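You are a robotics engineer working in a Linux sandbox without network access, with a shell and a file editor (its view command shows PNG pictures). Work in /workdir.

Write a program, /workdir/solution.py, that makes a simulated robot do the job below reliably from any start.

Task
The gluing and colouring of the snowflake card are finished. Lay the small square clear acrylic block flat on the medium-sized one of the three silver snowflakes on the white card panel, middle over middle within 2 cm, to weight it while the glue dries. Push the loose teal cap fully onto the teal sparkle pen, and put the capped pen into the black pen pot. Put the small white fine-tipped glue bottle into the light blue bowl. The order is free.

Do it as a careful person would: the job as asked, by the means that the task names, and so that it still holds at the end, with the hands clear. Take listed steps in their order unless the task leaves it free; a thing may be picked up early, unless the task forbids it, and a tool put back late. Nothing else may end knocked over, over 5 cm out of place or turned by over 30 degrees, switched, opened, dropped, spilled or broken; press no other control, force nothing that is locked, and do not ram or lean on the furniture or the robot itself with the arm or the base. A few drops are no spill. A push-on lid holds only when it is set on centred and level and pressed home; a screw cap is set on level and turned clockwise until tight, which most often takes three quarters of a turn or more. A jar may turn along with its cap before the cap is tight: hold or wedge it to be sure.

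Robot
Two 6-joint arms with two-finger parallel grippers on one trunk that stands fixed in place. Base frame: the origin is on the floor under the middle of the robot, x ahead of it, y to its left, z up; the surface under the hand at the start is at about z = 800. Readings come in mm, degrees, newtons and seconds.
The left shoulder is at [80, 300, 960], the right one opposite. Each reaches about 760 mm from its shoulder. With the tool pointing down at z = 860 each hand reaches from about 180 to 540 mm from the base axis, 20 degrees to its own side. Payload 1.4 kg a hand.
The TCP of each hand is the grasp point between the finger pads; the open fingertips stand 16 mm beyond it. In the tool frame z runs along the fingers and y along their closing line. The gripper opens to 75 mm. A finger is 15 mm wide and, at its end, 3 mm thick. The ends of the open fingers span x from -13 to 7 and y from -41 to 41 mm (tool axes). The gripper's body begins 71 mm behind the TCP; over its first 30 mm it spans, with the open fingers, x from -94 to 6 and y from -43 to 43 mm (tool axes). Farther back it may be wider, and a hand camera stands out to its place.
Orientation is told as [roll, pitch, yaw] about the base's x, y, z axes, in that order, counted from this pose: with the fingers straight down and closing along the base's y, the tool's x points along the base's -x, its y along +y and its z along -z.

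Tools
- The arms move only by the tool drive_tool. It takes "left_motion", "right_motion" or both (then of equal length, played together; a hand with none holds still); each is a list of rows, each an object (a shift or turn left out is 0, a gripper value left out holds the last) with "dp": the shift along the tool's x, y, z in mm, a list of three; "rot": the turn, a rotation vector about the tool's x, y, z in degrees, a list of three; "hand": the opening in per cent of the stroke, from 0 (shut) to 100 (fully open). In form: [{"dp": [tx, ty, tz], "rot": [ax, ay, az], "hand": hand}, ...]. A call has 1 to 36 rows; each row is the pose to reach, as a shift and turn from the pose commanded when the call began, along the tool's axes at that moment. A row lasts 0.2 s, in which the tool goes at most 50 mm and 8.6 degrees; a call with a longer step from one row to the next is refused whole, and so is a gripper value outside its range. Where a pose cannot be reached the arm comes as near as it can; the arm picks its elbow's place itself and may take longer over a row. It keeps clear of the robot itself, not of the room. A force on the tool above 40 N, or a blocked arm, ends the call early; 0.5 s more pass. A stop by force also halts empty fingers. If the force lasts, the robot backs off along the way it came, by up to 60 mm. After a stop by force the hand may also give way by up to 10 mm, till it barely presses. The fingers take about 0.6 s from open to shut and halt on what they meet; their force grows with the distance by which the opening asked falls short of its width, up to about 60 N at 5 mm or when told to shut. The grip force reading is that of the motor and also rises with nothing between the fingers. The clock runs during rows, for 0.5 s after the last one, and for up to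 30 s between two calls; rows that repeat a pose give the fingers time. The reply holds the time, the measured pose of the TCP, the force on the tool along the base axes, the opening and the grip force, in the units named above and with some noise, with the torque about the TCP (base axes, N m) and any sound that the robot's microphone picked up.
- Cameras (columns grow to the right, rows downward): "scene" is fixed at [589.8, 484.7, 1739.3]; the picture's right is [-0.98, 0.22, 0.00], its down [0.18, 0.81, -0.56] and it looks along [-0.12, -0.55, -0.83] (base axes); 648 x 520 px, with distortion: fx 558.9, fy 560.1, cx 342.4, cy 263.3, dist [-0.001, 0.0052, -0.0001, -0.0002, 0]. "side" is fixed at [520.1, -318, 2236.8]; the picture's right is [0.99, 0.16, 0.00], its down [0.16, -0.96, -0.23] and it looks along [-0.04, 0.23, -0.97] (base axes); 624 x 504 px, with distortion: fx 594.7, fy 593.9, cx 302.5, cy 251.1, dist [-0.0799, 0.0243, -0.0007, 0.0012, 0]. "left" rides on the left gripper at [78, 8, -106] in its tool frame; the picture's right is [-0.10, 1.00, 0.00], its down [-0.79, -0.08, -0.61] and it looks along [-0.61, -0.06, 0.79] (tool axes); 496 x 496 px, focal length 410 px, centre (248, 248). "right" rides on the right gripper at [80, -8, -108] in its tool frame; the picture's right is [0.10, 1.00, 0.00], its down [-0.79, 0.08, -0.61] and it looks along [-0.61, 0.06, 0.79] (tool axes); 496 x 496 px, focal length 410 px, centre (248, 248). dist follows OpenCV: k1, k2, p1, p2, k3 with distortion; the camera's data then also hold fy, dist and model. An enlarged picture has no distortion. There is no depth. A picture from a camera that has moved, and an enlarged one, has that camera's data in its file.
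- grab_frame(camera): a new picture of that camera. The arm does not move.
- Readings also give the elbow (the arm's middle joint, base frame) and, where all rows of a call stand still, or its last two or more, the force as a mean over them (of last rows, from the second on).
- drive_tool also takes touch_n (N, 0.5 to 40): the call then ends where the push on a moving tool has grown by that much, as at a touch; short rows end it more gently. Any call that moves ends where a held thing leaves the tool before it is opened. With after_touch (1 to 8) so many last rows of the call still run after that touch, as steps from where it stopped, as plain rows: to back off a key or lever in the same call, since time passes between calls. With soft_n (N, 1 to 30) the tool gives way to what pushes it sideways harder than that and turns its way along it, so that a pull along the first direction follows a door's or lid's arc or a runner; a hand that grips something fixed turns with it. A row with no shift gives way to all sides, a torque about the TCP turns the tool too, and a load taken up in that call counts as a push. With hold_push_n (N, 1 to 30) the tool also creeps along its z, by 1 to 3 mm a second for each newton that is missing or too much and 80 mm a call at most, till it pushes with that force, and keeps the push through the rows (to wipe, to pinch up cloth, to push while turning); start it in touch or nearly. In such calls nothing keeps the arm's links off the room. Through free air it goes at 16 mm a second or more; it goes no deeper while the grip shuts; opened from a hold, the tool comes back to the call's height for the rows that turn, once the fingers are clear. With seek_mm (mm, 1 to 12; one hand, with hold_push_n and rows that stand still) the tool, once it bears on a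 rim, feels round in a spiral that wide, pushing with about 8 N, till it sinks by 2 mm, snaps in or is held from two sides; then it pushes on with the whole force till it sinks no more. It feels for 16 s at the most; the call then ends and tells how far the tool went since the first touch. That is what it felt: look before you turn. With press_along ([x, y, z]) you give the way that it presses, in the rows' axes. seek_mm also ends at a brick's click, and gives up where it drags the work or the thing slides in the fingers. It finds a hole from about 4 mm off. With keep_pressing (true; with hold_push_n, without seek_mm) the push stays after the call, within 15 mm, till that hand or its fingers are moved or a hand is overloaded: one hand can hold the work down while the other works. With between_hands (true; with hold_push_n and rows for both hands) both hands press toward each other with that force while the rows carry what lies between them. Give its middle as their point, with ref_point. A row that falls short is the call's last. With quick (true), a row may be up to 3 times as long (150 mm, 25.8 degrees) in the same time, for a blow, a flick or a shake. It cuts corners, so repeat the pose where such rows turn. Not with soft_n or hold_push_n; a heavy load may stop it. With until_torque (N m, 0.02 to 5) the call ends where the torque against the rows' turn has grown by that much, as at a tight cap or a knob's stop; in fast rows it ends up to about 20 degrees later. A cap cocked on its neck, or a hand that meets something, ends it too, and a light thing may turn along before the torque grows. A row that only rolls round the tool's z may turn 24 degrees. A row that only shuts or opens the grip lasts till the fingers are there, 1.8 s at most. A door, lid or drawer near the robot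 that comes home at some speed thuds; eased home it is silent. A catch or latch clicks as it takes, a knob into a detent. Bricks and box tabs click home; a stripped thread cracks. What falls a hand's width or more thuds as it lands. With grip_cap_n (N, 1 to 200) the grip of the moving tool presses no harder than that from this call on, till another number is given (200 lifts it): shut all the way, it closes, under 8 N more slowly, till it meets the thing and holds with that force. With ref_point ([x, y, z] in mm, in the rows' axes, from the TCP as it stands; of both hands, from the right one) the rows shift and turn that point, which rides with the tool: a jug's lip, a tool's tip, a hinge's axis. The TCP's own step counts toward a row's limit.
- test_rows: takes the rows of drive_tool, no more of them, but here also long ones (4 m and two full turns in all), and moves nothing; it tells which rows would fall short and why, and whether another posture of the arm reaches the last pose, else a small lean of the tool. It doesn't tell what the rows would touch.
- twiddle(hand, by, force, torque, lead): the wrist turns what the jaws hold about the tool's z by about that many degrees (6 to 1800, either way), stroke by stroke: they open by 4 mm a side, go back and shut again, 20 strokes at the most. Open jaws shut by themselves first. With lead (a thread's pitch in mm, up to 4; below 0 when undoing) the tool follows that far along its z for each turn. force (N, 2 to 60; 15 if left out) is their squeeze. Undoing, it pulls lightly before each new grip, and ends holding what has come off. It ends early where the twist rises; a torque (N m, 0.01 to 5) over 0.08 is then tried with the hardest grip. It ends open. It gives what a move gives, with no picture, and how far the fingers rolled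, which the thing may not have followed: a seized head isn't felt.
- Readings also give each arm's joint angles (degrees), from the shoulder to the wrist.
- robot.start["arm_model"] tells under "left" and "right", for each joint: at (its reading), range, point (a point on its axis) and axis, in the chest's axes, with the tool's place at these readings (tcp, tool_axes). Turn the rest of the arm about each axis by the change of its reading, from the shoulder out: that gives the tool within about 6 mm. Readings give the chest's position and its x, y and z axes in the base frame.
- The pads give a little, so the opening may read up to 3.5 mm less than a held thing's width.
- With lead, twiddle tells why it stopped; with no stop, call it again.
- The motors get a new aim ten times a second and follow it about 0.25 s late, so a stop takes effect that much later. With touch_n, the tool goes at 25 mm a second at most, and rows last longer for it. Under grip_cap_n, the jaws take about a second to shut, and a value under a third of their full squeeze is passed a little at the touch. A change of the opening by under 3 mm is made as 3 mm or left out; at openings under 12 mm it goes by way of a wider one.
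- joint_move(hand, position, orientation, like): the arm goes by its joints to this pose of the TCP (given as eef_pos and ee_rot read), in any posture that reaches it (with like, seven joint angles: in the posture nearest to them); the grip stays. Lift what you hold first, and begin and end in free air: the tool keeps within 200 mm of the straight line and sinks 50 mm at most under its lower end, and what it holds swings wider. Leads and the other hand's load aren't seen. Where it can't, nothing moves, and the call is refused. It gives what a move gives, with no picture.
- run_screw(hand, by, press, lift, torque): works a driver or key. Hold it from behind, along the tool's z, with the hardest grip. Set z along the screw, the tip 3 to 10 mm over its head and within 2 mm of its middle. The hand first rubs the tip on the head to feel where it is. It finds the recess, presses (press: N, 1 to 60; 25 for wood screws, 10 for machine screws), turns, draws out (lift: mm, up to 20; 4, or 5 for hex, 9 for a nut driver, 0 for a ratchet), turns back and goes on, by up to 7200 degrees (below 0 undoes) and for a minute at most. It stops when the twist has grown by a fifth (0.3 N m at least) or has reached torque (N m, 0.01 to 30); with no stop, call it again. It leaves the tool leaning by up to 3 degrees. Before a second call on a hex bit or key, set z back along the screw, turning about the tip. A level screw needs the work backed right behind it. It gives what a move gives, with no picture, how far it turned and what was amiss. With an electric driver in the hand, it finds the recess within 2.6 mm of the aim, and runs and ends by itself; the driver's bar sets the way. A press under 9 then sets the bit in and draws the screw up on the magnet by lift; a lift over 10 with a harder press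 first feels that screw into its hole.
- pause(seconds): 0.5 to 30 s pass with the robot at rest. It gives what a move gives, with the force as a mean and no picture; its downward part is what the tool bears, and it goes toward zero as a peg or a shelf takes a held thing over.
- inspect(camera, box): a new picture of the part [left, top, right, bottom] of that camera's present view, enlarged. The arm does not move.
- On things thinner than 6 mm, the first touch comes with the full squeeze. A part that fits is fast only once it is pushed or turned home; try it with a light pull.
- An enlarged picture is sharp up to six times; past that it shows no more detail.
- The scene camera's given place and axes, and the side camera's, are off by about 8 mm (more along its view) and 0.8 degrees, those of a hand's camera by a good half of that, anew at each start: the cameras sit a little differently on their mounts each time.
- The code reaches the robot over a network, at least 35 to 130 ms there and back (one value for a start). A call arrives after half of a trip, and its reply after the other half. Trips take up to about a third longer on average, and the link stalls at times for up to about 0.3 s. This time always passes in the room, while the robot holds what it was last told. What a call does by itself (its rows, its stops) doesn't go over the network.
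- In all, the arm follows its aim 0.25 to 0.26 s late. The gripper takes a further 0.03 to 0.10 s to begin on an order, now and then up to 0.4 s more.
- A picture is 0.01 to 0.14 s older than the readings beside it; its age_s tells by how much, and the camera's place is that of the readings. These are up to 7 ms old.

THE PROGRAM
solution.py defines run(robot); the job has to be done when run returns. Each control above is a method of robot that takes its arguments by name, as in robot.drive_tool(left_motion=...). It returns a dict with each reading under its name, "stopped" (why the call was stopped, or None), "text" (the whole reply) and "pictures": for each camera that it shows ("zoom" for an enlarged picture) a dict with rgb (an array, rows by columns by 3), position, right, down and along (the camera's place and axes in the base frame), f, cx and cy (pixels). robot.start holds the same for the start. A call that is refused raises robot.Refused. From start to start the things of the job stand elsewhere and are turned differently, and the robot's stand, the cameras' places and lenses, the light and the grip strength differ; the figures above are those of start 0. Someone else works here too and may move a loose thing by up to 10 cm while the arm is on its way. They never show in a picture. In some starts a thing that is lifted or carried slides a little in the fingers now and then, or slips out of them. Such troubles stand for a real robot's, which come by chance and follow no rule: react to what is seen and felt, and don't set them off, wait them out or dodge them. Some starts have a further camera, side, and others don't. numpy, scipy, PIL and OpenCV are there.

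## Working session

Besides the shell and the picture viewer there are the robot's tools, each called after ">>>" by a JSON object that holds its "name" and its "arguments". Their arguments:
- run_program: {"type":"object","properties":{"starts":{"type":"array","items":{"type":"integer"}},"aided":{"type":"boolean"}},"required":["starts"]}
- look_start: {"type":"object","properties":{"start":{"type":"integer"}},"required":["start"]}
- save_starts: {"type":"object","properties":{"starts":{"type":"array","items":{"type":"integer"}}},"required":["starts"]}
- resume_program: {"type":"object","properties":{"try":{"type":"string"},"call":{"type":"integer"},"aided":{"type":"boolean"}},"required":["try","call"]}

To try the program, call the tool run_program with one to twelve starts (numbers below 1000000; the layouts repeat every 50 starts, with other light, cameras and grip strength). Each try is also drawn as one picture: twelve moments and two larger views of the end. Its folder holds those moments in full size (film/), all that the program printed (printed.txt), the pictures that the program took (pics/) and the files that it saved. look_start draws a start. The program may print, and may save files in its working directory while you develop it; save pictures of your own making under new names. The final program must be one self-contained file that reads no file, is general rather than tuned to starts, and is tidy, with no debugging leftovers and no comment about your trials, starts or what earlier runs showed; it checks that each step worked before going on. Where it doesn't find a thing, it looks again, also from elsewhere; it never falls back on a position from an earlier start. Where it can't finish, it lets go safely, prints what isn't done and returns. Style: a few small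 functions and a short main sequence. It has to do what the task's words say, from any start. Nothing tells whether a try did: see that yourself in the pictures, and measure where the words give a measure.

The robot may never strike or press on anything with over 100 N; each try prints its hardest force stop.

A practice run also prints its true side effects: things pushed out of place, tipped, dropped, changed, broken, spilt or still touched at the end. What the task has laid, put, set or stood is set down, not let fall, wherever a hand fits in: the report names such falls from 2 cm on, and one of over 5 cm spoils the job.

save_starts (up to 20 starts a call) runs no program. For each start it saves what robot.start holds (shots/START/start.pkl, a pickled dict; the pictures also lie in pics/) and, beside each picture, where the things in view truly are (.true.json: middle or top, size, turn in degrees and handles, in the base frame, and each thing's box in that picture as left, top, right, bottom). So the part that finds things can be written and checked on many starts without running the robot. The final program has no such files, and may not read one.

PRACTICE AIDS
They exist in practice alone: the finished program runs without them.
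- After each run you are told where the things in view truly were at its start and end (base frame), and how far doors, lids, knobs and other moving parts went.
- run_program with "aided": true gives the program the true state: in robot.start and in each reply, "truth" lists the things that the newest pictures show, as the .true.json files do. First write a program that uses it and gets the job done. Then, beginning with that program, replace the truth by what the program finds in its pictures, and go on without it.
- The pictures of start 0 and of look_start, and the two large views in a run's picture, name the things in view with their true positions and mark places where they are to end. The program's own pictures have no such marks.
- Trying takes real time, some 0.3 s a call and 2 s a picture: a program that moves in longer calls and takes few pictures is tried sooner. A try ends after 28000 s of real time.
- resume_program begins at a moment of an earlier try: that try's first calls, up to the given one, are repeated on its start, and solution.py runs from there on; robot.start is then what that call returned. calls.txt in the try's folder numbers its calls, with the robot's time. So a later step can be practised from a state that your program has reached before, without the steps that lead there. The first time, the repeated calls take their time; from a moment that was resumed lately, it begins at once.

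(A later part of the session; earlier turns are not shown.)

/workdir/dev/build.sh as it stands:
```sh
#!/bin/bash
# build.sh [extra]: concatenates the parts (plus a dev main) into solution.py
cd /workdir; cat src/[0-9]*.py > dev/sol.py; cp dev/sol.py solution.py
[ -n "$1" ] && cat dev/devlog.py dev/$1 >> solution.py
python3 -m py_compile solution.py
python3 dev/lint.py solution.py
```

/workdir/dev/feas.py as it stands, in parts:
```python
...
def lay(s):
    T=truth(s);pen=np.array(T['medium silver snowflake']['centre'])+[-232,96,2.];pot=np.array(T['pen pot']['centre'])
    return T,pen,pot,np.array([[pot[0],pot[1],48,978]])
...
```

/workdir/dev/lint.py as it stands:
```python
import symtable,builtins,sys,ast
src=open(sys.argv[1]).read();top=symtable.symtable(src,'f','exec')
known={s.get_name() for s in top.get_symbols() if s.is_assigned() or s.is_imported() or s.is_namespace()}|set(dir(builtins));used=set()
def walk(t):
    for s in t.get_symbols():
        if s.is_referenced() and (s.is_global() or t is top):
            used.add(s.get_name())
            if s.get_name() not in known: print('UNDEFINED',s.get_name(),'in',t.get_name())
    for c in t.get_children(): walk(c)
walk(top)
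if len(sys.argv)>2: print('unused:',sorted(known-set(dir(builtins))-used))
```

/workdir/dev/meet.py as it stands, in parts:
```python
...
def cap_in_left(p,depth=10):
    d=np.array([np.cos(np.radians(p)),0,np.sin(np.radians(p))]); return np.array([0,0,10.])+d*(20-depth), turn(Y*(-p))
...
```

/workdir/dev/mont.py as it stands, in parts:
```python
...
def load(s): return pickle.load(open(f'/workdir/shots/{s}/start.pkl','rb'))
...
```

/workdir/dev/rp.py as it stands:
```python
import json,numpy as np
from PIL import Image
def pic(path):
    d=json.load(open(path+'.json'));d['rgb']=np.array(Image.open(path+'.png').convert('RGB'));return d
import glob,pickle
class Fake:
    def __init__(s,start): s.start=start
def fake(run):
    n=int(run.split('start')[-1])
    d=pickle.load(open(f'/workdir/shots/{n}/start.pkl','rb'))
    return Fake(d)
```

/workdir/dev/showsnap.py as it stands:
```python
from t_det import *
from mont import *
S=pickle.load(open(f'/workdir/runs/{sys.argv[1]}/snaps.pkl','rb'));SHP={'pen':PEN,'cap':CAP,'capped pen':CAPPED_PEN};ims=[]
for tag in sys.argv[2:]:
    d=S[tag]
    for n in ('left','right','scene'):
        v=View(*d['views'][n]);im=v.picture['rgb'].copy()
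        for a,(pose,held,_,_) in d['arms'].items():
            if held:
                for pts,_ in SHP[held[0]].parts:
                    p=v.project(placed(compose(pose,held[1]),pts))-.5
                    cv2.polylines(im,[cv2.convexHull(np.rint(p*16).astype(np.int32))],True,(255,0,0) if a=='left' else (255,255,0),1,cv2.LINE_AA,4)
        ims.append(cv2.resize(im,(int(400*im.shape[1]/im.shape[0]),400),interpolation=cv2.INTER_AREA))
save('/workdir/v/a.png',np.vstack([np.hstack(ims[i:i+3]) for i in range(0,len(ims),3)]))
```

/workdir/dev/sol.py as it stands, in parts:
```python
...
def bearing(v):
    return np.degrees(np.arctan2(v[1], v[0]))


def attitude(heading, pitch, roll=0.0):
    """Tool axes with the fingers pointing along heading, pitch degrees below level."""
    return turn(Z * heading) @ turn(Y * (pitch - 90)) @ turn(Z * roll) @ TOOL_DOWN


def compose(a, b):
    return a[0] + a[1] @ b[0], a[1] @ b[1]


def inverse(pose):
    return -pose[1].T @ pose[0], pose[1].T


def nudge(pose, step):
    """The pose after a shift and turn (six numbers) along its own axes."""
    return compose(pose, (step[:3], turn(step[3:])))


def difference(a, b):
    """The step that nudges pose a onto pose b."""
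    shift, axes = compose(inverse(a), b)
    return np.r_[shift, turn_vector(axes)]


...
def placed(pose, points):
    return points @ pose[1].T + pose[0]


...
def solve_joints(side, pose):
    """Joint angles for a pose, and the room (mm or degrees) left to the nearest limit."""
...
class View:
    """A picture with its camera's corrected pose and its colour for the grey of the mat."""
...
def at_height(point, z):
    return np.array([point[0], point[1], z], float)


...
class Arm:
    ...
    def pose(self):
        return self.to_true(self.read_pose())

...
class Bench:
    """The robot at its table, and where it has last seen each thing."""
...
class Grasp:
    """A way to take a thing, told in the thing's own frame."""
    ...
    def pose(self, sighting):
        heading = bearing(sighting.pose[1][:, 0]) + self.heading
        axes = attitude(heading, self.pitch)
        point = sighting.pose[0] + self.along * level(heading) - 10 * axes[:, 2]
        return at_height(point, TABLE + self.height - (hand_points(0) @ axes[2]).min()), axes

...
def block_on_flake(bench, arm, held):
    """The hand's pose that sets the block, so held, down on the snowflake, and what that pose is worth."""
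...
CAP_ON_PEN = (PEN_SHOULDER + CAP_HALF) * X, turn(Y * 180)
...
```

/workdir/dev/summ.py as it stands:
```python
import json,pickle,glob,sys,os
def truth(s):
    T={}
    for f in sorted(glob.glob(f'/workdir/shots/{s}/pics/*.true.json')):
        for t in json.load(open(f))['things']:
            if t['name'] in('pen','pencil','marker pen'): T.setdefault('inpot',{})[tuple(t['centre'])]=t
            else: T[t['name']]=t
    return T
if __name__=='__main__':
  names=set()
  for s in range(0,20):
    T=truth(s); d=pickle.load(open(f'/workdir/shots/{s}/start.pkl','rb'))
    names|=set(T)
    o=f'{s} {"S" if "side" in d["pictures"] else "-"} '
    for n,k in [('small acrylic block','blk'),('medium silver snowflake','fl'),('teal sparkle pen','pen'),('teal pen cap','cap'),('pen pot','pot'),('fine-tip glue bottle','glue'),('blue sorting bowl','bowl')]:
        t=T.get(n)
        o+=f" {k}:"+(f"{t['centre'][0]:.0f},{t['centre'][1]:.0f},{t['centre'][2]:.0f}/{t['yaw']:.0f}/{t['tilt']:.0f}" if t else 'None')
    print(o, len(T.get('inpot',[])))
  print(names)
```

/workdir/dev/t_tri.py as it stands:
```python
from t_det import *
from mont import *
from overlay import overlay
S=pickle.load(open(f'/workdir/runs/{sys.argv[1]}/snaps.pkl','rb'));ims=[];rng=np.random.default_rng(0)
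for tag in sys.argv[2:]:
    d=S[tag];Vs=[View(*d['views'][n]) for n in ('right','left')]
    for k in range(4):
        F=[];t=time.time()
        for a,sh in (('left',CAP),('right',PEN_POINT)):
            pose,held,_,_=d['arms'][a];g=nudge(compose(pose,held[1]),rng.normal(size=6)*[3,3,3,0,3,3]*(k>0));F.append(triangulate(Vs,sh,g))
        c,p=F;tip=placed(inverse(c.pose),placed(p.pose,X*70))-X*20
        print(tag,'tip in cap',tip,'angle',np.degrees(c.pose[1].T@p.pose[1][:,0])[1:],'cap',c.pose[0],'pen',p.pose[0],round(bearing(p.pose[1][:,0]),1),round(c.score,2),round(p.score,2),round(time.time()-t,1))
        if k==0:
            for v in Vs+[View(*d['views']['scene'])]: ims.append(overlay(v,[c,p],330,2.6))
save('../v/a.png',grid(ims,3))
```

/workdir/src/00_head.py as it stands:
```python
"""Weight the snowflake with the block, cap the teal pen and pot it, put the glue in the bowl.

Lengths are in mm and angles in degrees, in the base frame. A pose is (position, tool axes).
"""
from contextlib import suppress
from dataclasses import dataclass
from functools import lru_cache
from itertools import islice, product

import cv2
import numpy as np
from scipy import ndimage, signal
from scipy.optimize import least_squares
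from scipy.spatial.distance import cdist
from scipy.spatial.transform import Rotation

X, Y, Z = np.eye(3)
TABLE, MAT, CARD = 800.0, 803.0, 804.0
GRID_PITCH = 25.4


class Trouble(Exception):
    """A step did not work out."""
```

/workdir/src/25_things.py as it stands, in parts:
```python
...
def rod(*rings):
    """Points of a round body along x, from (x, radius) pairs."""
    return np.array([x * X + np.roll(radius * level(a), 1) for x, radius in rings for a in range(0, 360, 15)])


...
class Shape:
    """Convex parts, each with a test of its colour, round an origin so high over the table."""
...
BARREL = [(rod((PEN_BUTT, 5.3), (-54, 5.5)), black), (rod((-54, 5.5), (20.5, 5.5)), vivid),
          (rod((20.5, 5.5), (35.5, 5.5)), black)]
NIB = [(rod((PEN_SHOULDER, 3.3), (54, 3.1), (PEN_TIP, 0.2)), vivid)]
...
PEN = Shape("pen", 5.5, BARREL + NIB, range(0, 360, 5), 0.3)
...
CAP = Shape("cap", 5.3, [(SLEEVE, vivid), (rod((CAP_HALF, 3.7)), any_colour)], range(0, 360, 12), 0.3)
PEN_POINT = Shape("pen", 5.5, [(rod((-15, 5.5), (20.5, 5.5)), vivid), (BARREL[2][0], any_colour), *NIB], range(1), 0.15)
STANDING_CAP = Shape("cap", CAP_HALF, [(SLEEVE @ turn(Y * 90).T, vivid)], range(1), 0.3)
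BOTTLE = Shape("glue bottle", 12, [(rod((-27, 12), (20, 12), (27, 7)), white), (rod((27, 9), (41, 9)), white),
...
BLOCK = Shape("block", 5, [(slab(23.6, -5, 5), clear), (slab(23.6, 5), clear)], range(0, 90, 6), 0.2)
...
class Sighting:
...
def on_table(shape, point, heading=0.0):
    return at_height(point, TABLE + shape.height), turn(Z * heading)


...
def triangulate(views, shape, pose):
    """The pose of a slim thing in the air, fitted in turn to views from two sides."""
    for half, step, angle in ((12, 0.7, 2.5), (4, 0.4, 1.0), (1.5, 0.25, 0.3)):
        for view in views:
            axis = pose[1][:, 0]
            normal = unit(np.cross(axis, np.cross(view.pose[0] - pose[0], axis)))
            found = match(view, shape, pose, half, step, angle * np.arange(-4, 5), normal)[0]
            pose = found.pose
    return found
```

>>> {"name": "run_program", "arguments": {"starts": [0,17], "aided": true}}

```text
start 0: the program ran to its end; ended at 236 s after 165 calls; force stops 0; side effects: pen teal/cap is still touched; picture: runs/019_start0/film.png
truly, at the start (base frame, mm): small acrylic block middle [452.0, -39.0, 805.0], turned -28.0 degrees; medium silver snowflake middle [727.0, 3.0, 804.0], turned -88.0 degrees; teal sparkle pen middle [495.0, 99.0, 806.0], turned -90.0 degrees; pen pot middle [446.0, 280.0, 849.0], turned 5.0 degrees; fine-tip glue bottle middle [575.0, -120.0, 812.0], turned -90.0 degrees; blue sorting bowl middle [487.0, -332.0, 821.0], turned 37.0 degrees; pen middle [430.0, 304.0, 875.0], turned -59.0 degrees; marker pen middle [429.0, 281.0, 871.0], turned 112.0 degrees; pencil middle [433.0, 251.0, 889.0], turned 67.0 degrees; pencil middle [459.0, 309.0, 889.0], turned -114.0 degrees; pen middle [463.0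, 257.0, 875.0], turned 125.0 degrees; pen middle [474.0, 282.0, 875.0], turned -173.0 degrees; silver sparkle pen middle [664.0, -368.0, 806.0], turned 95.0 degrees; glue nozzle middle [615.0, -120.0, 812.0], turned -90.0 degrees; silver pen cap middle [669.0, -424.0, 806.0], turned 95.0 degrees; teal pen cap middle [560.0, 130.0, 820.0], turned -90.0 degrees
truly, at the end (base frame, mm): small acrylic block middle [452.0, -39.0, 805.0], turned -28.0 degrees; medium silver snowflake middle [727.0, 3.0, 804.0], turned -88.0 degrees; teal sparkle pen middle [464.0, -39.0, 1022.0], turned -20.0 degrees; pen pot middle [446.0, 280.0, 849.0], turned 5.0 degrees; fine-tip glue bottle middle [575.0, -120.0, 812.0], turned -90.0 degrees; blue sorting bowl middle [487.0, -332.0, 821.0], turned 37.0 degrees; teal pen cap middle [483.0, 13.0, 1022.0], turned -20.0 degrees; pencil middle [433.0, 251.0, 889.0], turned 67.0 degrees; pen middle [463.0, 257.0, 875.0], turned 125.0 degrees; pen middle [474.0, 282.0, 875.0], turned -173.0 degrees; glue nozzle middle [615.0, -120.0, 812.0], turned -90.0 degrees; marker pen middle [429.0, 281.0, 871.0], turned 112.0 degrees; pencil middle [459.0, 309.0, 889.0], turned -114.0 degrees; pen middle [430.0, 304.0, 875.0], turned -59.0 degrees; small silver snowflake middle [769.0, 33.0, 804.0], turned -67.0 degrees; white card panel middle [768.0, -5.0, 804.0], turned -129.0 degrees

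start 17: the program ran to its end; ended at 225 s after 169 calls; force stops 0; side effects: pen teal/cap is still touched; picture: runs/019_start17/film.png
truly, at the start (base frame, mm): small acrylic block middle [503.0, 108.0, 805.0], turned -76.0 degrees; medium silver snowflake middle [677.0, 53.0, 804.0], turned -88.0 degrees; teal sparkle pen middle [445.0, 149.0, 806.0], turned -90.0 degrees; pen pot middle [459.0, 315.0, 849.0], turned -40.0 degrees; fine-tip glue bottle middle [525.0, -70.0, 812.0], turned -90.0 degrees; blue sorting bowl middle [367.0, -214.0, 821.0], turned 139.0 degrees; pencil middle [429.0, 304.0, 889.0], turned 22.0 degrees; marker pen middle [448.0, 327.0, 871.0], turned 67.0 degrees; pen middle [455.0, 287.0, 875.0], turned 80.0 degrees; pen middle [465.0, 343.0, 875.0], turned -104.0 degrees; pen middle [480.0, 296.0, 875.0], turned 142.0 degrees; pencil middle [489.0, 326.0, 889.0], turned -159.0 degrees; silver sparkle pen middle [614.0, -318.0, 806.0], turned 95.0 degrees; teal pen cap middle [510.0, 180.0, 820.0], turned -90.0 degrees; silver pen cap middle [619.0, -374.0, 806.0], turned 95.0 degrees; gold sparkle pen middle [651.0, -322.0, 806.0], turned 98.0 degrees
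truly, at the end (base frame, mm): small acrylic block middle [503.0, 108.0, 805.0], turned -76.0 degrees; medium silver snowflake middle [677.0, 53.0, 804.0], turned -88.0 degrees; teal sparkle pen middle [411.0, 0.0, 1030.0], turned -20.0 degrees; pen pot middle [459.0, 315.0, 849.0], turned -40.0 degrees; fine-tip glue bottle middle [525.0, -70.0, 812.0], turned -90.0 degrees; blue sorting bowl middle [367.0, -214.0, 821.0], turned 139.0 degrees; teal pen cap middle [430.0, 52.0, 1030.0], turned -21.0 degrees; pen middle [455.0, 287.0, 875.0], turned 80.0 degrees; pencil middle [429.0, 304.0, 889.0], turned 22.0 degrees; pen middle [480.0, 296.0, 875.0], turned 142.0 degrees; glue nozzle middle [565.0, -70.0, 812.0], turned -90.0 degrees; pencil middle [489.0, 326.0, 889.0], turned -159.0 degrees; marker pen middle [448.0, 327.0, 871.0], turned 67.0 degrees; pen middle [465.0, 343.0, 875.0], turned -104.0 degrees; small silver snowflake middle [719.0, 83.0, 804.0], turned -67.0 degrees; white card panel middle [718.0, 45.0, 804.0], turned -129.0 degrees
```

```bash
cd /workdir && for r in 019_start0 019_start17; do grep -v inspect runs/$r/log.txt | tail -n +7 | sed 's/  */ /g' | cut -c1-200; done
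```

```text
102s best_grasp pen@[499. 99. 805.5]/90:0.69 -> left h180 p90 a-20 cpu0.0
 grip left 10.6 28.5 [495.4 119.4 816.5] [1.8, 0.3, 0.7]
135s pick_up -> left cpu1.0
== pick_up_pen 135.2 [ 27.4 52.9 56.8 68.7 88.7 -62. ] [-14.7 -25.7 102.6 68.1 81. -11.3]
 grip right 10.2 60.2 [481.4 6. 979.3] [-3.3, -1.8, 0.4]
== hand_over_pen 172.7 [-15.1 -26.5 101.6 68. 80.4 -11.3] [13.9 12.1 59.4 75. 97.6 10.5]
173s best_grasp cap@[564. 130. 820.]/0:0.55 -> left h-10 p63 a0 cpu0.1
 grip left 12.2 32.4 [555.7 132.6 839.7] [-2.2, 0.8, 0.3]
192s pick_up -> left cpu0.5
== pick_up_cap 192.1 [18.2 42.5 70.8 38.3 85.7 -5.2] [13.8 12.1 59.1 75.1 97.5 10.4]
 cap gap 50.7 aside 2.4 [-2.2 0.8 0.6] ang [-0.1 -0.4]
 cap gap 42.4 aside 0.6 [ 0.6 -0.2 0. ] ang [ 1.4 -0.8]
 cap gap 32.8 aside 3.3 [ 0.9 -0.3 -3.2] ang [ 0.8 -0.8]
 cap gap 24.2 aside 1.2 [ 0.4 -0.1 -1.1] ang [ 2.5 -0.8]
 cap gap 16.0 aside 0.9 [-0.7 0.3 -0.4] ang [ 1.5 -1.5]
 cap gap 7.1 aside 0.9 [-0.5 0.2 0.6] ang [ 1.7 -0.2]
 cap gap 1.0 aside 0.5 [ 0.4 -0.2 0.2] ang [ 1. -0.8]
== thread_pen_into_cap 220.4 [12. 43.2 63.8 56.4 22.4 73.4] [ 9.1 18.9 132.7 -72.1 35.9 53.6]
push 5 False
push 10 True
 cap gap 0.0 aside 1.3 [-0.3 -1.2 -0.3] ang [ 1.2 -1.3]
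== push_cap_home 235.6 [11.9 43.2 65.4 54.6 21.9 74.3] [-14.1 -25. 102.5 69.3 80.6 -12.5]
marker 0.3824655267858642 [ 1. -0.1 0. ]
TROUBLE the pen pot is out of reach
102s best_grasp pen@[447.1 151. 805.5]/90:0.49 -> left h0 p90 a10 cpu0.0
 grip left 10.5 27.1 [447. 158.4 814.6] [0.7, 0.1, 1.1]
131s pick_up -> left cpu0.9
== pick_up_pen 131.2 [ 15.6 29.3 95.4 51.5 91.6 105.8] [-11.9 -21.2 101.8 70.6 82.4 -8.2]
 grip right 10.5 60.3 [ 389.4 -33.4 1026.6] [2.1, 0.2, -0.7]
== hand_over_pen 162.0 [-13.4 -28.6 103.1 67.6 83.3 -10.6] [13. 16.4 54.9 79.5 96.5 12.6]
162s best_grasp cap@[512.6 181.5 820. ]/0:0.46 -> left h60 p63 a0 cpu0.1
 grip left 12.6 30.2 [509.5 178.3 838.4] [-4.8, 1.4, 0.9]
181s pick_up -> left cpu0.4
== pick_up_cap 181.0 [ 20.6 35.7 80.4 48.5 115.8 63.2] [13. 16.5 54.6 79.6 96.6 12.6]
 cap gap 50.1 aside 2.3 [-0.6 0.2 2.2] ang [0.1 0.4]
 cap gap 41.6 aside 2.6 [ 1.4 -0.4 -2.2] ang [0.8 0.7]
 cap gap 38.5 aside 2.1 [ 0.9 -0.4 1.8] ang [0.5 0.5]
 cap gap 36.4 aside 0.5 [-0.1 0. -0.5] ang [1. 0.5]
 cap gap 28.4 aside 1.7 [ 1. -0.3 -1.4] ang [2.1 0.5]
 cap gap 19.6 aside 0.5 [-0.5 0.2 0.1] ang [2. 1.1]
 cap gap 10.7 aside 1.3 [-1.1 0.4 0.5] ang [-0.1 1.2]
 cap gap -0.9 aside 0.3 [ 0.2 -0.1 0.2] ang [4. 1.1]
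== thread_pen_into_cap 209.9 [ 9.8 28.6 85.9 52.1 24.8 67.7] [ 15.8 17.3 137.7 -71.3 41. 57.8]
push 5 False
push 10 True
 cap gap 0.0 aside 1.1 [-0.5 -0.5 0.8] ang [1.3 0. ]
== push_cap_home 224.5 [ 9.7 28.9 86.5 51.8 24.4 67.5] [-12.5 -21.6 102.4 70.3 81.4 -8.3]
marker 0.2759196266429905 [ 0.6 -0.8 0. ]
TROUBLE the pen pot is out of reach
```

```bash
cd /workdir/dev && cat > t_pot.py <<'E'
from feas import *
from meet import cap_in_left
P=np.array([lay(s)[2] for s in range(40)]);print(P.min(0),P.max(0))
for p in (63,55,50,45):
    held=compose(cap_in_left(p),inverse(CAP_ON_PEN));out=[]
    for s in range(40):
        pot=P[s];ahead=bearing(pot-[60,300,0]);r=[]
        for h in (185,150,120,90,0):
            for tilt in range(0,41,5):
                A=attitude(ahead,p-tilt);butt=at_height(pot,811+h);T=(butt-A@placed(held,X*-70),A)
                if solve_joints(1,T)[1]>8: break
            r.append(tilt)
        out.append(r)
    out=np.array(out);print(p,out.max(0),np.median(out,0),[ (s,*P[s,:2]) for s in range(40) if out[s,-1]>0][:6])
print(np.sort(np.hypot(*(P[:,:2]-[60,300]).T)))
E
python3 t_pot.py
```

```text
[328. 198. 849.] [545. 497. 849.]
63 [15 10  5  5  0] [10.  5.  0.  0.  0.] []
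55 [10  5  0  0  0] [0. 0. 0. 0. 0.] []
50 [5 0 0 0 0] [0. 0. 0. 0. 0.] []
45 [0 0 0 0 0] [0. 0. 0. 0. 0.] []
[270. 293. 321. 321. 322. 333. 335. 338. 341. 342. 346. 365. 370. 374. 377. 385. 386. 387. 393. 393. 399. 399. 399. 400. 405. 406. 416. 416. 425. 431. 433. 434. 436. 438. 445. 448. 454. 463. 469. 491.]
```

```bash
cd /workdir
python3 - <<'E'
s=open('/workdir/src/25_things.py').read()
s=s.replace('''PEN_POINT = Shape("pen", 5.5, [(rod((-15, 5.5), (20.5, 5.5)), vivid), (BARREL[2][0], any_colour), *NIB], range(1), 0.15)
''','')
s=s.replace('''    """The pose of a slim thing in the air, fitted in turn to views from two sides."""
''','''    """The pose of a pen or cap in the air, fitted in turn to views from two sides."""
    shape = replace(shape, parts=[(points, any_colour if test is black else test) for points, test in shape.parts])
''')
open('/workdir/src/25_things.py','w').write(s)
s=open('/workdir/src/00_head.py').read().replace('import dataclass','import dataclass, replace');open('/workdir/src/00_head.py','w').write(s)
E
dev/build.sh > /dev/null; cd dev; sed -i 's/PEN_POINT/PEN/' t_tri.py; python3 t_tri.py 014_start0 apart near | cut -c1-150 | sed -n '1,2p;5,6p'; python3 - <<'E'
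from t_det import *
from mont import *
from overlay import overlay
S=pickle.load(open(f'/workdir/runs/014_start0/snaps.pkl','rb'));rng=np.random.default_rng(0)
for tag,a in (('handover0','left'),('handover3','right')):
    d=S[tag];Vs=[View(*d['views'][n]) for n in ('right','left')];pose,held,_,_=d['arms'][a];P=compose(pose,held[1])
    for k in range(5):
        f=triangulate(Vs,PEN,nudge(P,rng.normal(size=6)*[5,3,3,0,4,4]*(k>0)));print(tag,difference(P,f.pose),round(f.score,2))
from feas import *
B=Bench(rb);o=[]
for s in range(40):
    T,pen,pot,posts=lay(s);B.flake=np.array(T['medium silver snowflake']['centre'],float)+[3,0,0];S=Sighting(BLOCK,on_table(BLOCK,[450,0]));r=[]
    for arm in B.arms:
        held=compose(inverse(Grasp(arm,0,42,-15).pose(S)),S.pose);m,p=block_on_flake(B,arm,held)
        r.append(round(np.linalg.norm((compose(p,held)[0]-B.flake)[:2])) if p else 99)
    o.append(tuple(r))
print(o)
E
```

```text
apart tip in cap [21.3  3.1 -2.6] angle [0.2 0. ] cap [ 503.8   61.1 1078.1] pen [ 462.1  -42.2 1077.9] 70.1 0.66 0.04 0.7
apart tip in cap [21.4  2.6 -3. ] angle [-0.2  1.3] cap [ 503.5   61.5 1078.4] pen [ 462.   -42.  1077.8] 69.8 0.66 0.04 0.7
near tip in cap [ 9.5  1.8 -5.5] angle [-0.3  1.2] cap [ 499.8   47.6 1075.9] pen [ 461.   -44.2 1077.6] 69.7 0.65 0.07 0.7
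near tip in cap [ 9.6  1.5 -5.3] angle [0.1 1.1] cap [ 499.9   47.6 1075.7] pen [ 461.   -44.3 1077.5] 69.6 0.64 0.07 0.7
handover0 [-0.8 -0.6 -0.3 -0.  -0.2  0.1] 0.52
handover0 [-2.6 -0.6 -0.8 -0.  -0.3 -0.1] 0.51
handover0 [-3.3 -0.5 -1.3 -0.  -0.8 -0.1] 0.51
handover0 [-2.  -0.6 -0.3  0.  -0.9 -0.1] 0.51
handover0 [-3.3 -0.4 -1.1  0.  -1.2  0. ] 0.52
handover3 [-1.3 -0.3  0.6  0.   0.6 -0.2] 0.46
handover3 [-0.2 -0.7  1.   0.5 -2.8 -2.4] 0.45
handover3 [-1.  -0.8  1.4 -0.2  2.   0.7] 0.4
handover3 [-1.1 -0.5  1.1  0.   0.4 -0.4] 0.45
handover3 [-1.  -0.6  0.8 -0.  -1.6 -1.4] 0.45
[(99, 99), (0, 0), (99, 99), (99, 99), (0, 0), (0, 99), (0, 0), (0, 99), (0, 0), (0, 0), (99, 99), (0, 99), (0, 0), (0, 0), (0, 0), (99, 99), (0, 0), (0, 0), (0, 0), (0, 0), (0, 99), (0, 0), (0, 0), (0, 0), (99, 99), (0, 99), (99, 99), (0, 0), (0, 99), (99, 99), (0, 0), (0, 99), (99, 99), (99, 99), (0, 0), (0, 99), (99, 99), (99, 99), (0, 99), (0, 0)]
```

```bash
cd /workdir && ls -la src dev && wc -l src/*.py
```

```text
dev:
total 62592
drwxr-xr-x  3 agent agent     4096 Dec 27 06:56 .
drwxr-xr-x 10 agent agent     4096 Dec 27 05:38 ..
drwxr-xr-x  2 agent agent     4096 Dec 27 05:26 __pycache__
-rwxr-xr-x  1 agent agent      282 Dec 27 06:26 build.sh
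-rw-r--r--  1 agent agent   348983 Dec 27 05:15 cal1.pkl
-rw-r--r--  1 agent agent     1229 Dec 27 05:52 cal2.py
-rw-r--r--  1 agent agent      616 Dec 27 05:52 cal3.py
-rw-r--r--  1 agent agent     4792 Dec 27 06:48 devlog.py
-rw-r--r--  1 agent agent      847 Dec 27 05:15 evalcal.py
-rw-r--r--  1 agent agent     1274 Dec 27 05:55 feas.py
-rw-r--r--  1 agent agent     1082 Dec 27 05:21 fitcal.py
-rw-r--r--  1 agent agent     1178 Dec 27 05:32 fl_proto.py
-rw-r--r--  1 agent agent     1635 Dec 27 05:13 geo.py
-rw-r--r--  1 agent agent     1665 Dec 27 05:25 kin.py
-rw-r--r--  1 agent agent      592 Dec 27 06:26 lint.py
-rw-r--r--  1 agent agent      315 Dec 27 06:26 m_a.py
-rw-r--r--  1 agent agent     1157 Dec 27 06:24 m_b.py
-rw-r--r--  1 agent agent      720 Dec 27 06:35 m_c.py
-rw-r--r--  1 agent agent      616 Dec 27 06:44 m_d.py
-rw-r--r--  1 agent agent     2883 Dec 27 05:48 m_data.py
-rw-r--r--  1 agent agent      439 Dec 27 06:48 m_e.py
-rw-r--r--  1 agent agent  2433766 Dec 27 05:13 mat.pkl
-rw-r--r--  1 agent agent  2433766 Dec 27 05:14 mat2.pkl
-rw-r--r--  1 agent agent     2746 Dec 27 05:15 matpose.py
-rw-r--r--  1 agent agent     2177 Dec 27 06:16 meet.py
-rw-r--r--  1 agent agent      613 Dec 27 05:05 mont.py
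-rw-r--r--  1 agent agent      809 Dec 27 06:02 overlay.py
-rw-r--r--  1 agent agent      507 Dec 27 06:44 plotD.py
-rw-r--r--  1 agent agent      582 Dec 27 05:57 recal.py
-rw-r--r--  1 agent agent      366 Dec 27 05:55 rp.py
-rw-r--r--  1 agent agent      830 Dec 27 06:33 showsnap.py
-rw-r--r--  1 agent agent    54744 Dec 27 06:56 sol.py
-rw-r--r--  1 agent agent      952 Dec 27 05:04 summ.py
-rw-r--r--  1 agent agent      982 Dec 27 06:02 t_det.py
-rw-r--r--  1 agent agent     1102 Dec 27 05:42 t_flake.py
-rw-r--r--  1 agent agent      725 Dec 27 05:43 t_flake2.py
-rw-r--r--  1 agent agent      922 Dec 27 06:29 t_hue.py
-rw-r--r--  1 agent agent      636 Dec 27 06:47 t_marker.py
-rw-r--r--  1 agent agent      864 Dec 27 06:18 t_meet.py
-rw-r--r--  1 agent agent      710 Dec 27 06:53 t_pot.py
-rw-r--r--  1 agent agent      772 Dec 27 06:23 t_show.py
-rw-r--r--  1 agent agent      915 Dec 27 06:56 t_tri.py
-rw-r--r--  1 agent agent     1536 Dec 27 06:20 t_wide.py
-rw-r--r--  1 agent agent 58644647 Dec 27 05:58 views010.pkl

src:
total 76
drwxr-xr-x  2 agent agent  4096 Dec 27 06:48 .
drwxr-xr-x 10 agent agent  4096 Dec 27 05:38 ..
-rw-r--r--  1 agent agent   673 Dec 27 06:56 00_head.py
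-rw-r--r--  1 agent agent  3721 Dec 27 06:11 10_geometry.py
-rw-r--r--  1 agent agent  6705 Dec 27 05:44 20_pictures.py
-rw-r--r--  1 agent agent  9177 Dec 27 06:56 25_things.py
-rw-r--r--  1 agent agent 10448 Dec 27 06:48 30_arm.py
-rw-r--r--  1 agent agent  3476 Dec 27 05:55 40_calib.py
-rw-r--r--  1 agent agent  5178 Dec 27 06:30 50_bench.py
-rw-r--r--  1 agent agent  7197 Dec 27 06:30 60_handling.py
-rw-r--r--  1 agent agent  8169 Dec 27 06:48 70_pen.py
   25 src/00_head.py
  111 src/10_geometry.py
  143 src/20_pictures.py
  200 src/25_things.py
  219 src/30_arm.py
   75 src/40_calib.py
  102 src/50_bench.py
  160 src/60_handling.py
  166 src/70_pen.py
 1201 total
```

```bash
cd /workdir && cat src/00_head.py src/10_geometry.py src/20_pictures.py
```

```text
"""Weight the snowflake with the block, cap the teal pen and pot it, put the glue in the bowl.

Lengths are in mm and angles in degrees, in the base frame. A pose is (position, tool axes).
"""
from contextlib import suppress
from dataclasses import dataclass, replace
from functools import lru_cache
from itertools import islice, product

import cv2
import numpy as np
from scipy import ndimage, signal
from scipy.optimize import least_squares
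from scipy.spatial.distance import cdist
from scipy.spatial.transform import Rotation

X, Y, Z = np.eye(3)
TABLE, MAT, CARD = 800.0, 803.0, 804.0
GRID_PITCH = 25.4


class Trouble(Exception):
    """A step did not work out."""


# ---------------------------------------------------------------- geometry

SIDES = {"left": 1, "right": -1}
TOOL_DOWN = np.diag([-1.0, 1.0, -1.0])
LINKS = np.array([264.0, 252.24, 74.0])
FOREARM_BEND = 13.76
WRIST_TO_TCP = np.array([44.0, 0.0, 166.3])
JOINT_MIN = np.array([-148, -88, 2, -88, 2, -118])
JOINT_MAX = np.array([173, 118, 175, 88, 178, 118])
JOINT_STIFFNESS = np.array([80, 80, 80, 10, 10, 10])  # N m per radian


def unit(v):
    return v / np.linalg.norm(v)


def turn(vector):
    return Rotation.from_rotvec(vector, degrees=True).as_matrix()


def turn_vector(matrix):
    return Rotation.from_matrix(matrix).as_rotvec(degrees=True)


def level(heading):
    return np.array([np.cos(np.radians(heading)), np.sin(np.radians(heading)), 0.0])


def bearing(v):
    return np.degrees(np.arctan2(v[1], v[0]))


def attitude(heading, pitch, roll=0.0):
    """Tool axes with the fingers pointing along heading, pitch degrees below level."""
    return turn(Z * heading) @ turn(Y * (pitch - 90)) @ turn(Z * roll) @ TOOL_DOWN


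def compose(a, b):
    return a[0] + a[1] @ b[0], a[1] @ b[1]


def inverse(pose):
    return -pose[1].T @ pose[0], pose[1].T


def nudge(pose, step):
    """The pose after a shift and turn (six numbers) along its own axes."""
    return compose(pose, (step[:3], turn(step[3:])))


def difference(a, b):
    """The step that nudges pose a onto pose b."""
    shift, axes = compose(inverse(a), b)
    return np.r_[shift, turn_vector(axes)]


def shifted(pose, shift):
    return pose[0] + shift, pose[1]


def placed(pose, points):
    return points @ pose[1].T + pose[0]


def turn_onto(a, b):
    """The shortest turn that takes direction a to direction b."""
    return Rotation.align_vectors([b], [a])[0].as_matrix()


def link_angles(q):
    return np.radians([q[1], q[1] + q[2] - FOREARM_BEND, q[1] + q[2] + q[3]])


def arm_points(side, q):
    """Elbow, wrist pitch joint and wrist yaw joint."""
    angles = link_angles(q)
    out, up = 20 + np.cumsum(LINKS * np.sin(angles)), np.cumsum(LINKS * np.cos(angles))
    return [60, 300 * side, 960] + np.outer(out, level(-side * q[0])) + np.outer(up, Z)


def forward(side, q):
    wrist = [q[1] + q[2] + q[3] - 180, side * (q[4] - 90), side * q[5]]
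    axes = turn(Z * -side * q[0]) @ Rotation.from_euler("YXZ", wrist, degrees=True).as_matrix()
    axes = axes @ TOOL_DOWN
    return arm_points(side, q)[2] + axes @ WRIST_TO_TCP, axes


def solve_joints(side, pose):
    """Joint angles for a pose, and the room (mm or degrees) left to the nearest limit."""
    wrist = pose[0] - pose[1] @ WRIST_TO_TCP - [60, 300 * side, 960]
    swing = bearing(wrist)
    local = turn(Z * -swing) @ pose[1] @ TOOL_DOWN
    pitch, yaw, roll = Rotation.from_matrix(local).as_euler("YXZ", degrees=True)
    out = np.hypot(*wrist[:2]) - 20 + LINKS[2] * np.sin(np.radians(pitch))
    up = wrist[2] + LINKS[2] * np.cos(np.radians(pitch))
    a, b, span = LINKS[0], LINKS[1], np.hypot(out, up)
    bend = np.arccos(np.clip((span**2 - a**2 - b**2) / (2 * a * b), -1, 1))
    shoulder = np.degrees(np.arctan2(out, up) - np.arctan2(b * np.sin(bend), a + b * np.cos(bend)))
    elbow = np.degrees(bend) + FOREARM_BEND
    q = np.array([-side * swing, shoulder, elbow, pitch + 180 - shoulder - elbow,
                  90 + side * yaw, side * roll])
    return q, min(a + b - span, *(q - JOINT_MIN), *(JOINT_MAX - q))


def yielding(side, pose, force):
    """How far, in degrees, each soft joint gives under a force at the TCP."""
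    q = solve_joints(side, pose)[0]
    levers = np.array([forward(side, q + step)[0] - forward(side, q - step)[0] for step in 0.5 * np.eye(6)])
    return np.degrees(np.degrees(levers) / 1000 @ force / JOINT_STIFFNESS)


# ---------------------------------------------------------------- pictures

def camera_pose(picture):
    axes = np.array([picture["right"], picture["down"], picture["along"]], float)
    return np.array(picture["position"], float), Rotation.from_matrix(axes.T).as_matrix()


@dataclass
class View:
    """A picture with its camera's corrected pose and its colour for the grey of the mat."""
    picture: dict
    pose: tuple
    grey: np.ndarray

    def nudged(self, step):
        return View(self.picture, nudge(self.pose, step), self.grey)

    def project(self, points):
        local = (points - self.pose[0]) @ self.pose[1]
        depth = np.maximum(local[..., 2], 1.0)
        x, y, p = local[..., 0] / depth, local[..., 1] / depth, self.picture
        k1, k2, p1, p2, k3 = p.get("dist", np.zeros(5))
        r2 = x * x + y * y
        gain = 1 + r2 * (k1 + r2 * (k2 + r2 * k3))
        u = x * gain + 2 * p1 * x * y + p2 * (r2 + 2 * x * x)
        v = y * gain + 2 * p2 * x * y + p1 * (r2 + 2 * y * y)
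        return np.stack([p["cx"] + p["f"] * u, p["cy"] + p.get("fy", p["f"]) * v], axis=-1)

    def sample(self, points):
        """Log colours, relative to the mat, at a grid of points, and which of them are in view."""
        rgb = self.picture["rgb"]
        pixels = (self.project(points) - 0.5).astype(np.float32)
        seen = ((pixels > 0) & (pixels < np.array(rgb.shape[1::-1]) - 1)).all(axis=-1)
        colour = cv2.remap(np.ascontiguousarray(rgb), pixels[..., 0], pixels[..., 1],
                           cv2.INTER_LINEAR, borderMode=cv2.BORDER_REPLICATE)
        return np.log((colour + 8.0) / (self.grey + 8.0)).astype(np.float32), seen


def patch(middle, half, step, along=X, across=Y):
    """A grid of points in a plane: columns run along the first direction, rows along the second."""
    u, v = (np.arange(-round(h / step), round(h / step) + 1) * step for h in np.broadcast_to(half, 2))
    return middle + u[None, :, None] * along + v[:, None, None] * across


def at_height(point, z):
    return np.array([point[0], point[1], z], float)


def teal(colour):
    return colour[..., 1] - colour[..., 0]


def peak(score):
    return np.unravel_index(np.argmax(score), score.shape)


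def averaged(image, kernel):
    return signal.fftconvolve(image, kernel / abs(kernel).sum(), "same")


def find_flake(view, near, half):
    """The medium silver snowflake: untinted spokes all round, out to 25 mm, then bare card."""
    points = patch(at_height(near, CARD), half, 1.0)
    colour, seen = view.sample(points)
    light = np.clip(160 + 50 * colour.mean(axis=2), 0, 255)
    ink = np.clip((light - cv2.medianBlur(light.astype(np.uint8), 41)) / 50, -0.2, 0.2) * seen
    y, x = np.mgrid[-31:32, -31:32]
    radius = np.hypot(x, y)
    disc, ring = (radius > 9) & (radius < 25), (radius > 27) & (radius < 31)
    star = disc * np.exp(12j * np.arctan2(y, x))
    spokes = np.maximum(abs(averaged(ink, star)), abs(averaged(abs(ink), star)))
    inside, beyond = averaged(abs(ink), disc) + 0.01, averaged(abs(ink), ring)
    tint = averaged(teal(colour), disc) - averaged(teal(colour), ring)
    score = spokes / np.sqrt(inside) * np.clip(1.3 - beyond / inside, 0, 1) * np.clip(1.5 - 30 * tint, 0, 1)
    return points[peak(score)], score.max()


def grid_crossings(view, near):
    """Where the heavy lines of the mat's inch grid seem to cross."""
    points = patch(at_height(near, MAT), 200, 0.5)
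    colour, seen = view.sample(points)
    light = colour.mean(axis=2)
    ridges = [ndimage.gaussian_filter(light, sigma, order=order)
              for sigma, order in (((2.0, 9), (2, 0)), ((9, 2.0), (0, 2)))]
    score = np.minimum(*ridges) * ndimage.minimum_filter(seen, 25)
    return points[(score == ndimage.maximum_filter(score, 61)) & (score > 0.001)]


def fit_lattice(points):
    """The mapping from the points to grid cells that most of them agree with, and those points."""
    best = None, np.zeros(len(points), bool)
    seeds = points[np.argsort(np.linalg.norm(points - np.median(points, axis=0), axis=1))[:20]]
    for seed, pitch in product(seeds, GRID_PITCH * np.array([0.8, 0.9, 1, 1.12, 1.25, 1.4])):
        mapping = np.vstack([np.c_[np.eye(2), -seed] / pitch, Z])
        for reach, slack in ((1.8, 0.2), (2.8, 0.15), (4, 0.1), (6, 0.08), (16, 0.06), (16, 0.04)):
            cells = cv2.perspectiveTransform(points[None], mapping)[0]
            good = (abs(cells - cells.round()).max(axis=1) < slack) & (np.linalg.norm(cells, axis=1) < reach)
            if good.sum() < 6 or min(np.ptp(cells[good].round(), axis=0)) < 1:
                break
            if reach < 4:
                mapping[:2] = np.linalg.lstsq(np.c_[points[good], np.ones(good.sum())], cells[good].round(), rcond=None)[0].T
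            else:
                mapping = cv2.findHomography(points[good], cells[good].round())[0]
            if mapping is None:
                break
        else:
            best = max(best, (mapping, good), key=lambda fit: fit[1].sum())
    return best


def pose_over_mat(view, near):
    """The camera's pose in the axes of the mat's grid, counted from the snowflake, or None."""
    crossings = grid_crossings(view, near)
    mapping, good = fit_lattice(crossings[:, :2]) if len(crossings) else (None, [])
    if sum(good) < 20:
        return None
    cells = cv2.perspectiveTransform(np.vstack([near, crossings[good]])[None, :, :2], mapping)[0]
    marks = at_height(near, MAT) + np.c_[(cells[1:].round() - cells[0]) * GRID_PITCH, np.zeros(sum(good))]
    pixels = view.project(crossings[good])
    fit = least_squares(lambda step: (view.nudged(step).project(marks) - pixels).ravel(),
                        np.zeros(6), loss="soft_l1", f_scale=0.5)
    flake, score = find_flake(view.nudged(fit.x), near, 110)
    return shifted(nudge(view.pose, fit.x), -flake) if score > 0.06 else None


def mat_colour(view, flake):
    colour, seen = view.sample(patch(at_height(flake, MAT), 90, 3.0))
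    return np.exp(np.median(colour[seen], axis=0)) * (view.grey + 8) - 8


def fingertip_pixels(pictures):
    """The tips of the open fingers, which alone stay dark in all of a hand camera's pictures."""
    light = np.max([p["rgb"] for p in pictures], axis=(0, 3)).astype(np.float32)
    tips = []
    for left in (90, 290):
        window = cv2.GaussianBlur(light, (0, 0), 0.8)[160:320, left:left + 120]
        limit = (np.percentile(window[-30:], 15) + np.median(window[:25])) / 2
        labels = ndimage.label(window < limit)[0]
        rows, columns = np.nonzero(labels == np.argmax(np.bincount(labels[-1])[1:]) + 1)
        tips.append([left + columns[rows <= rows.min() + 3].mean() + 0.5, 160 + rows.min()])
    return np.array(tips)
```

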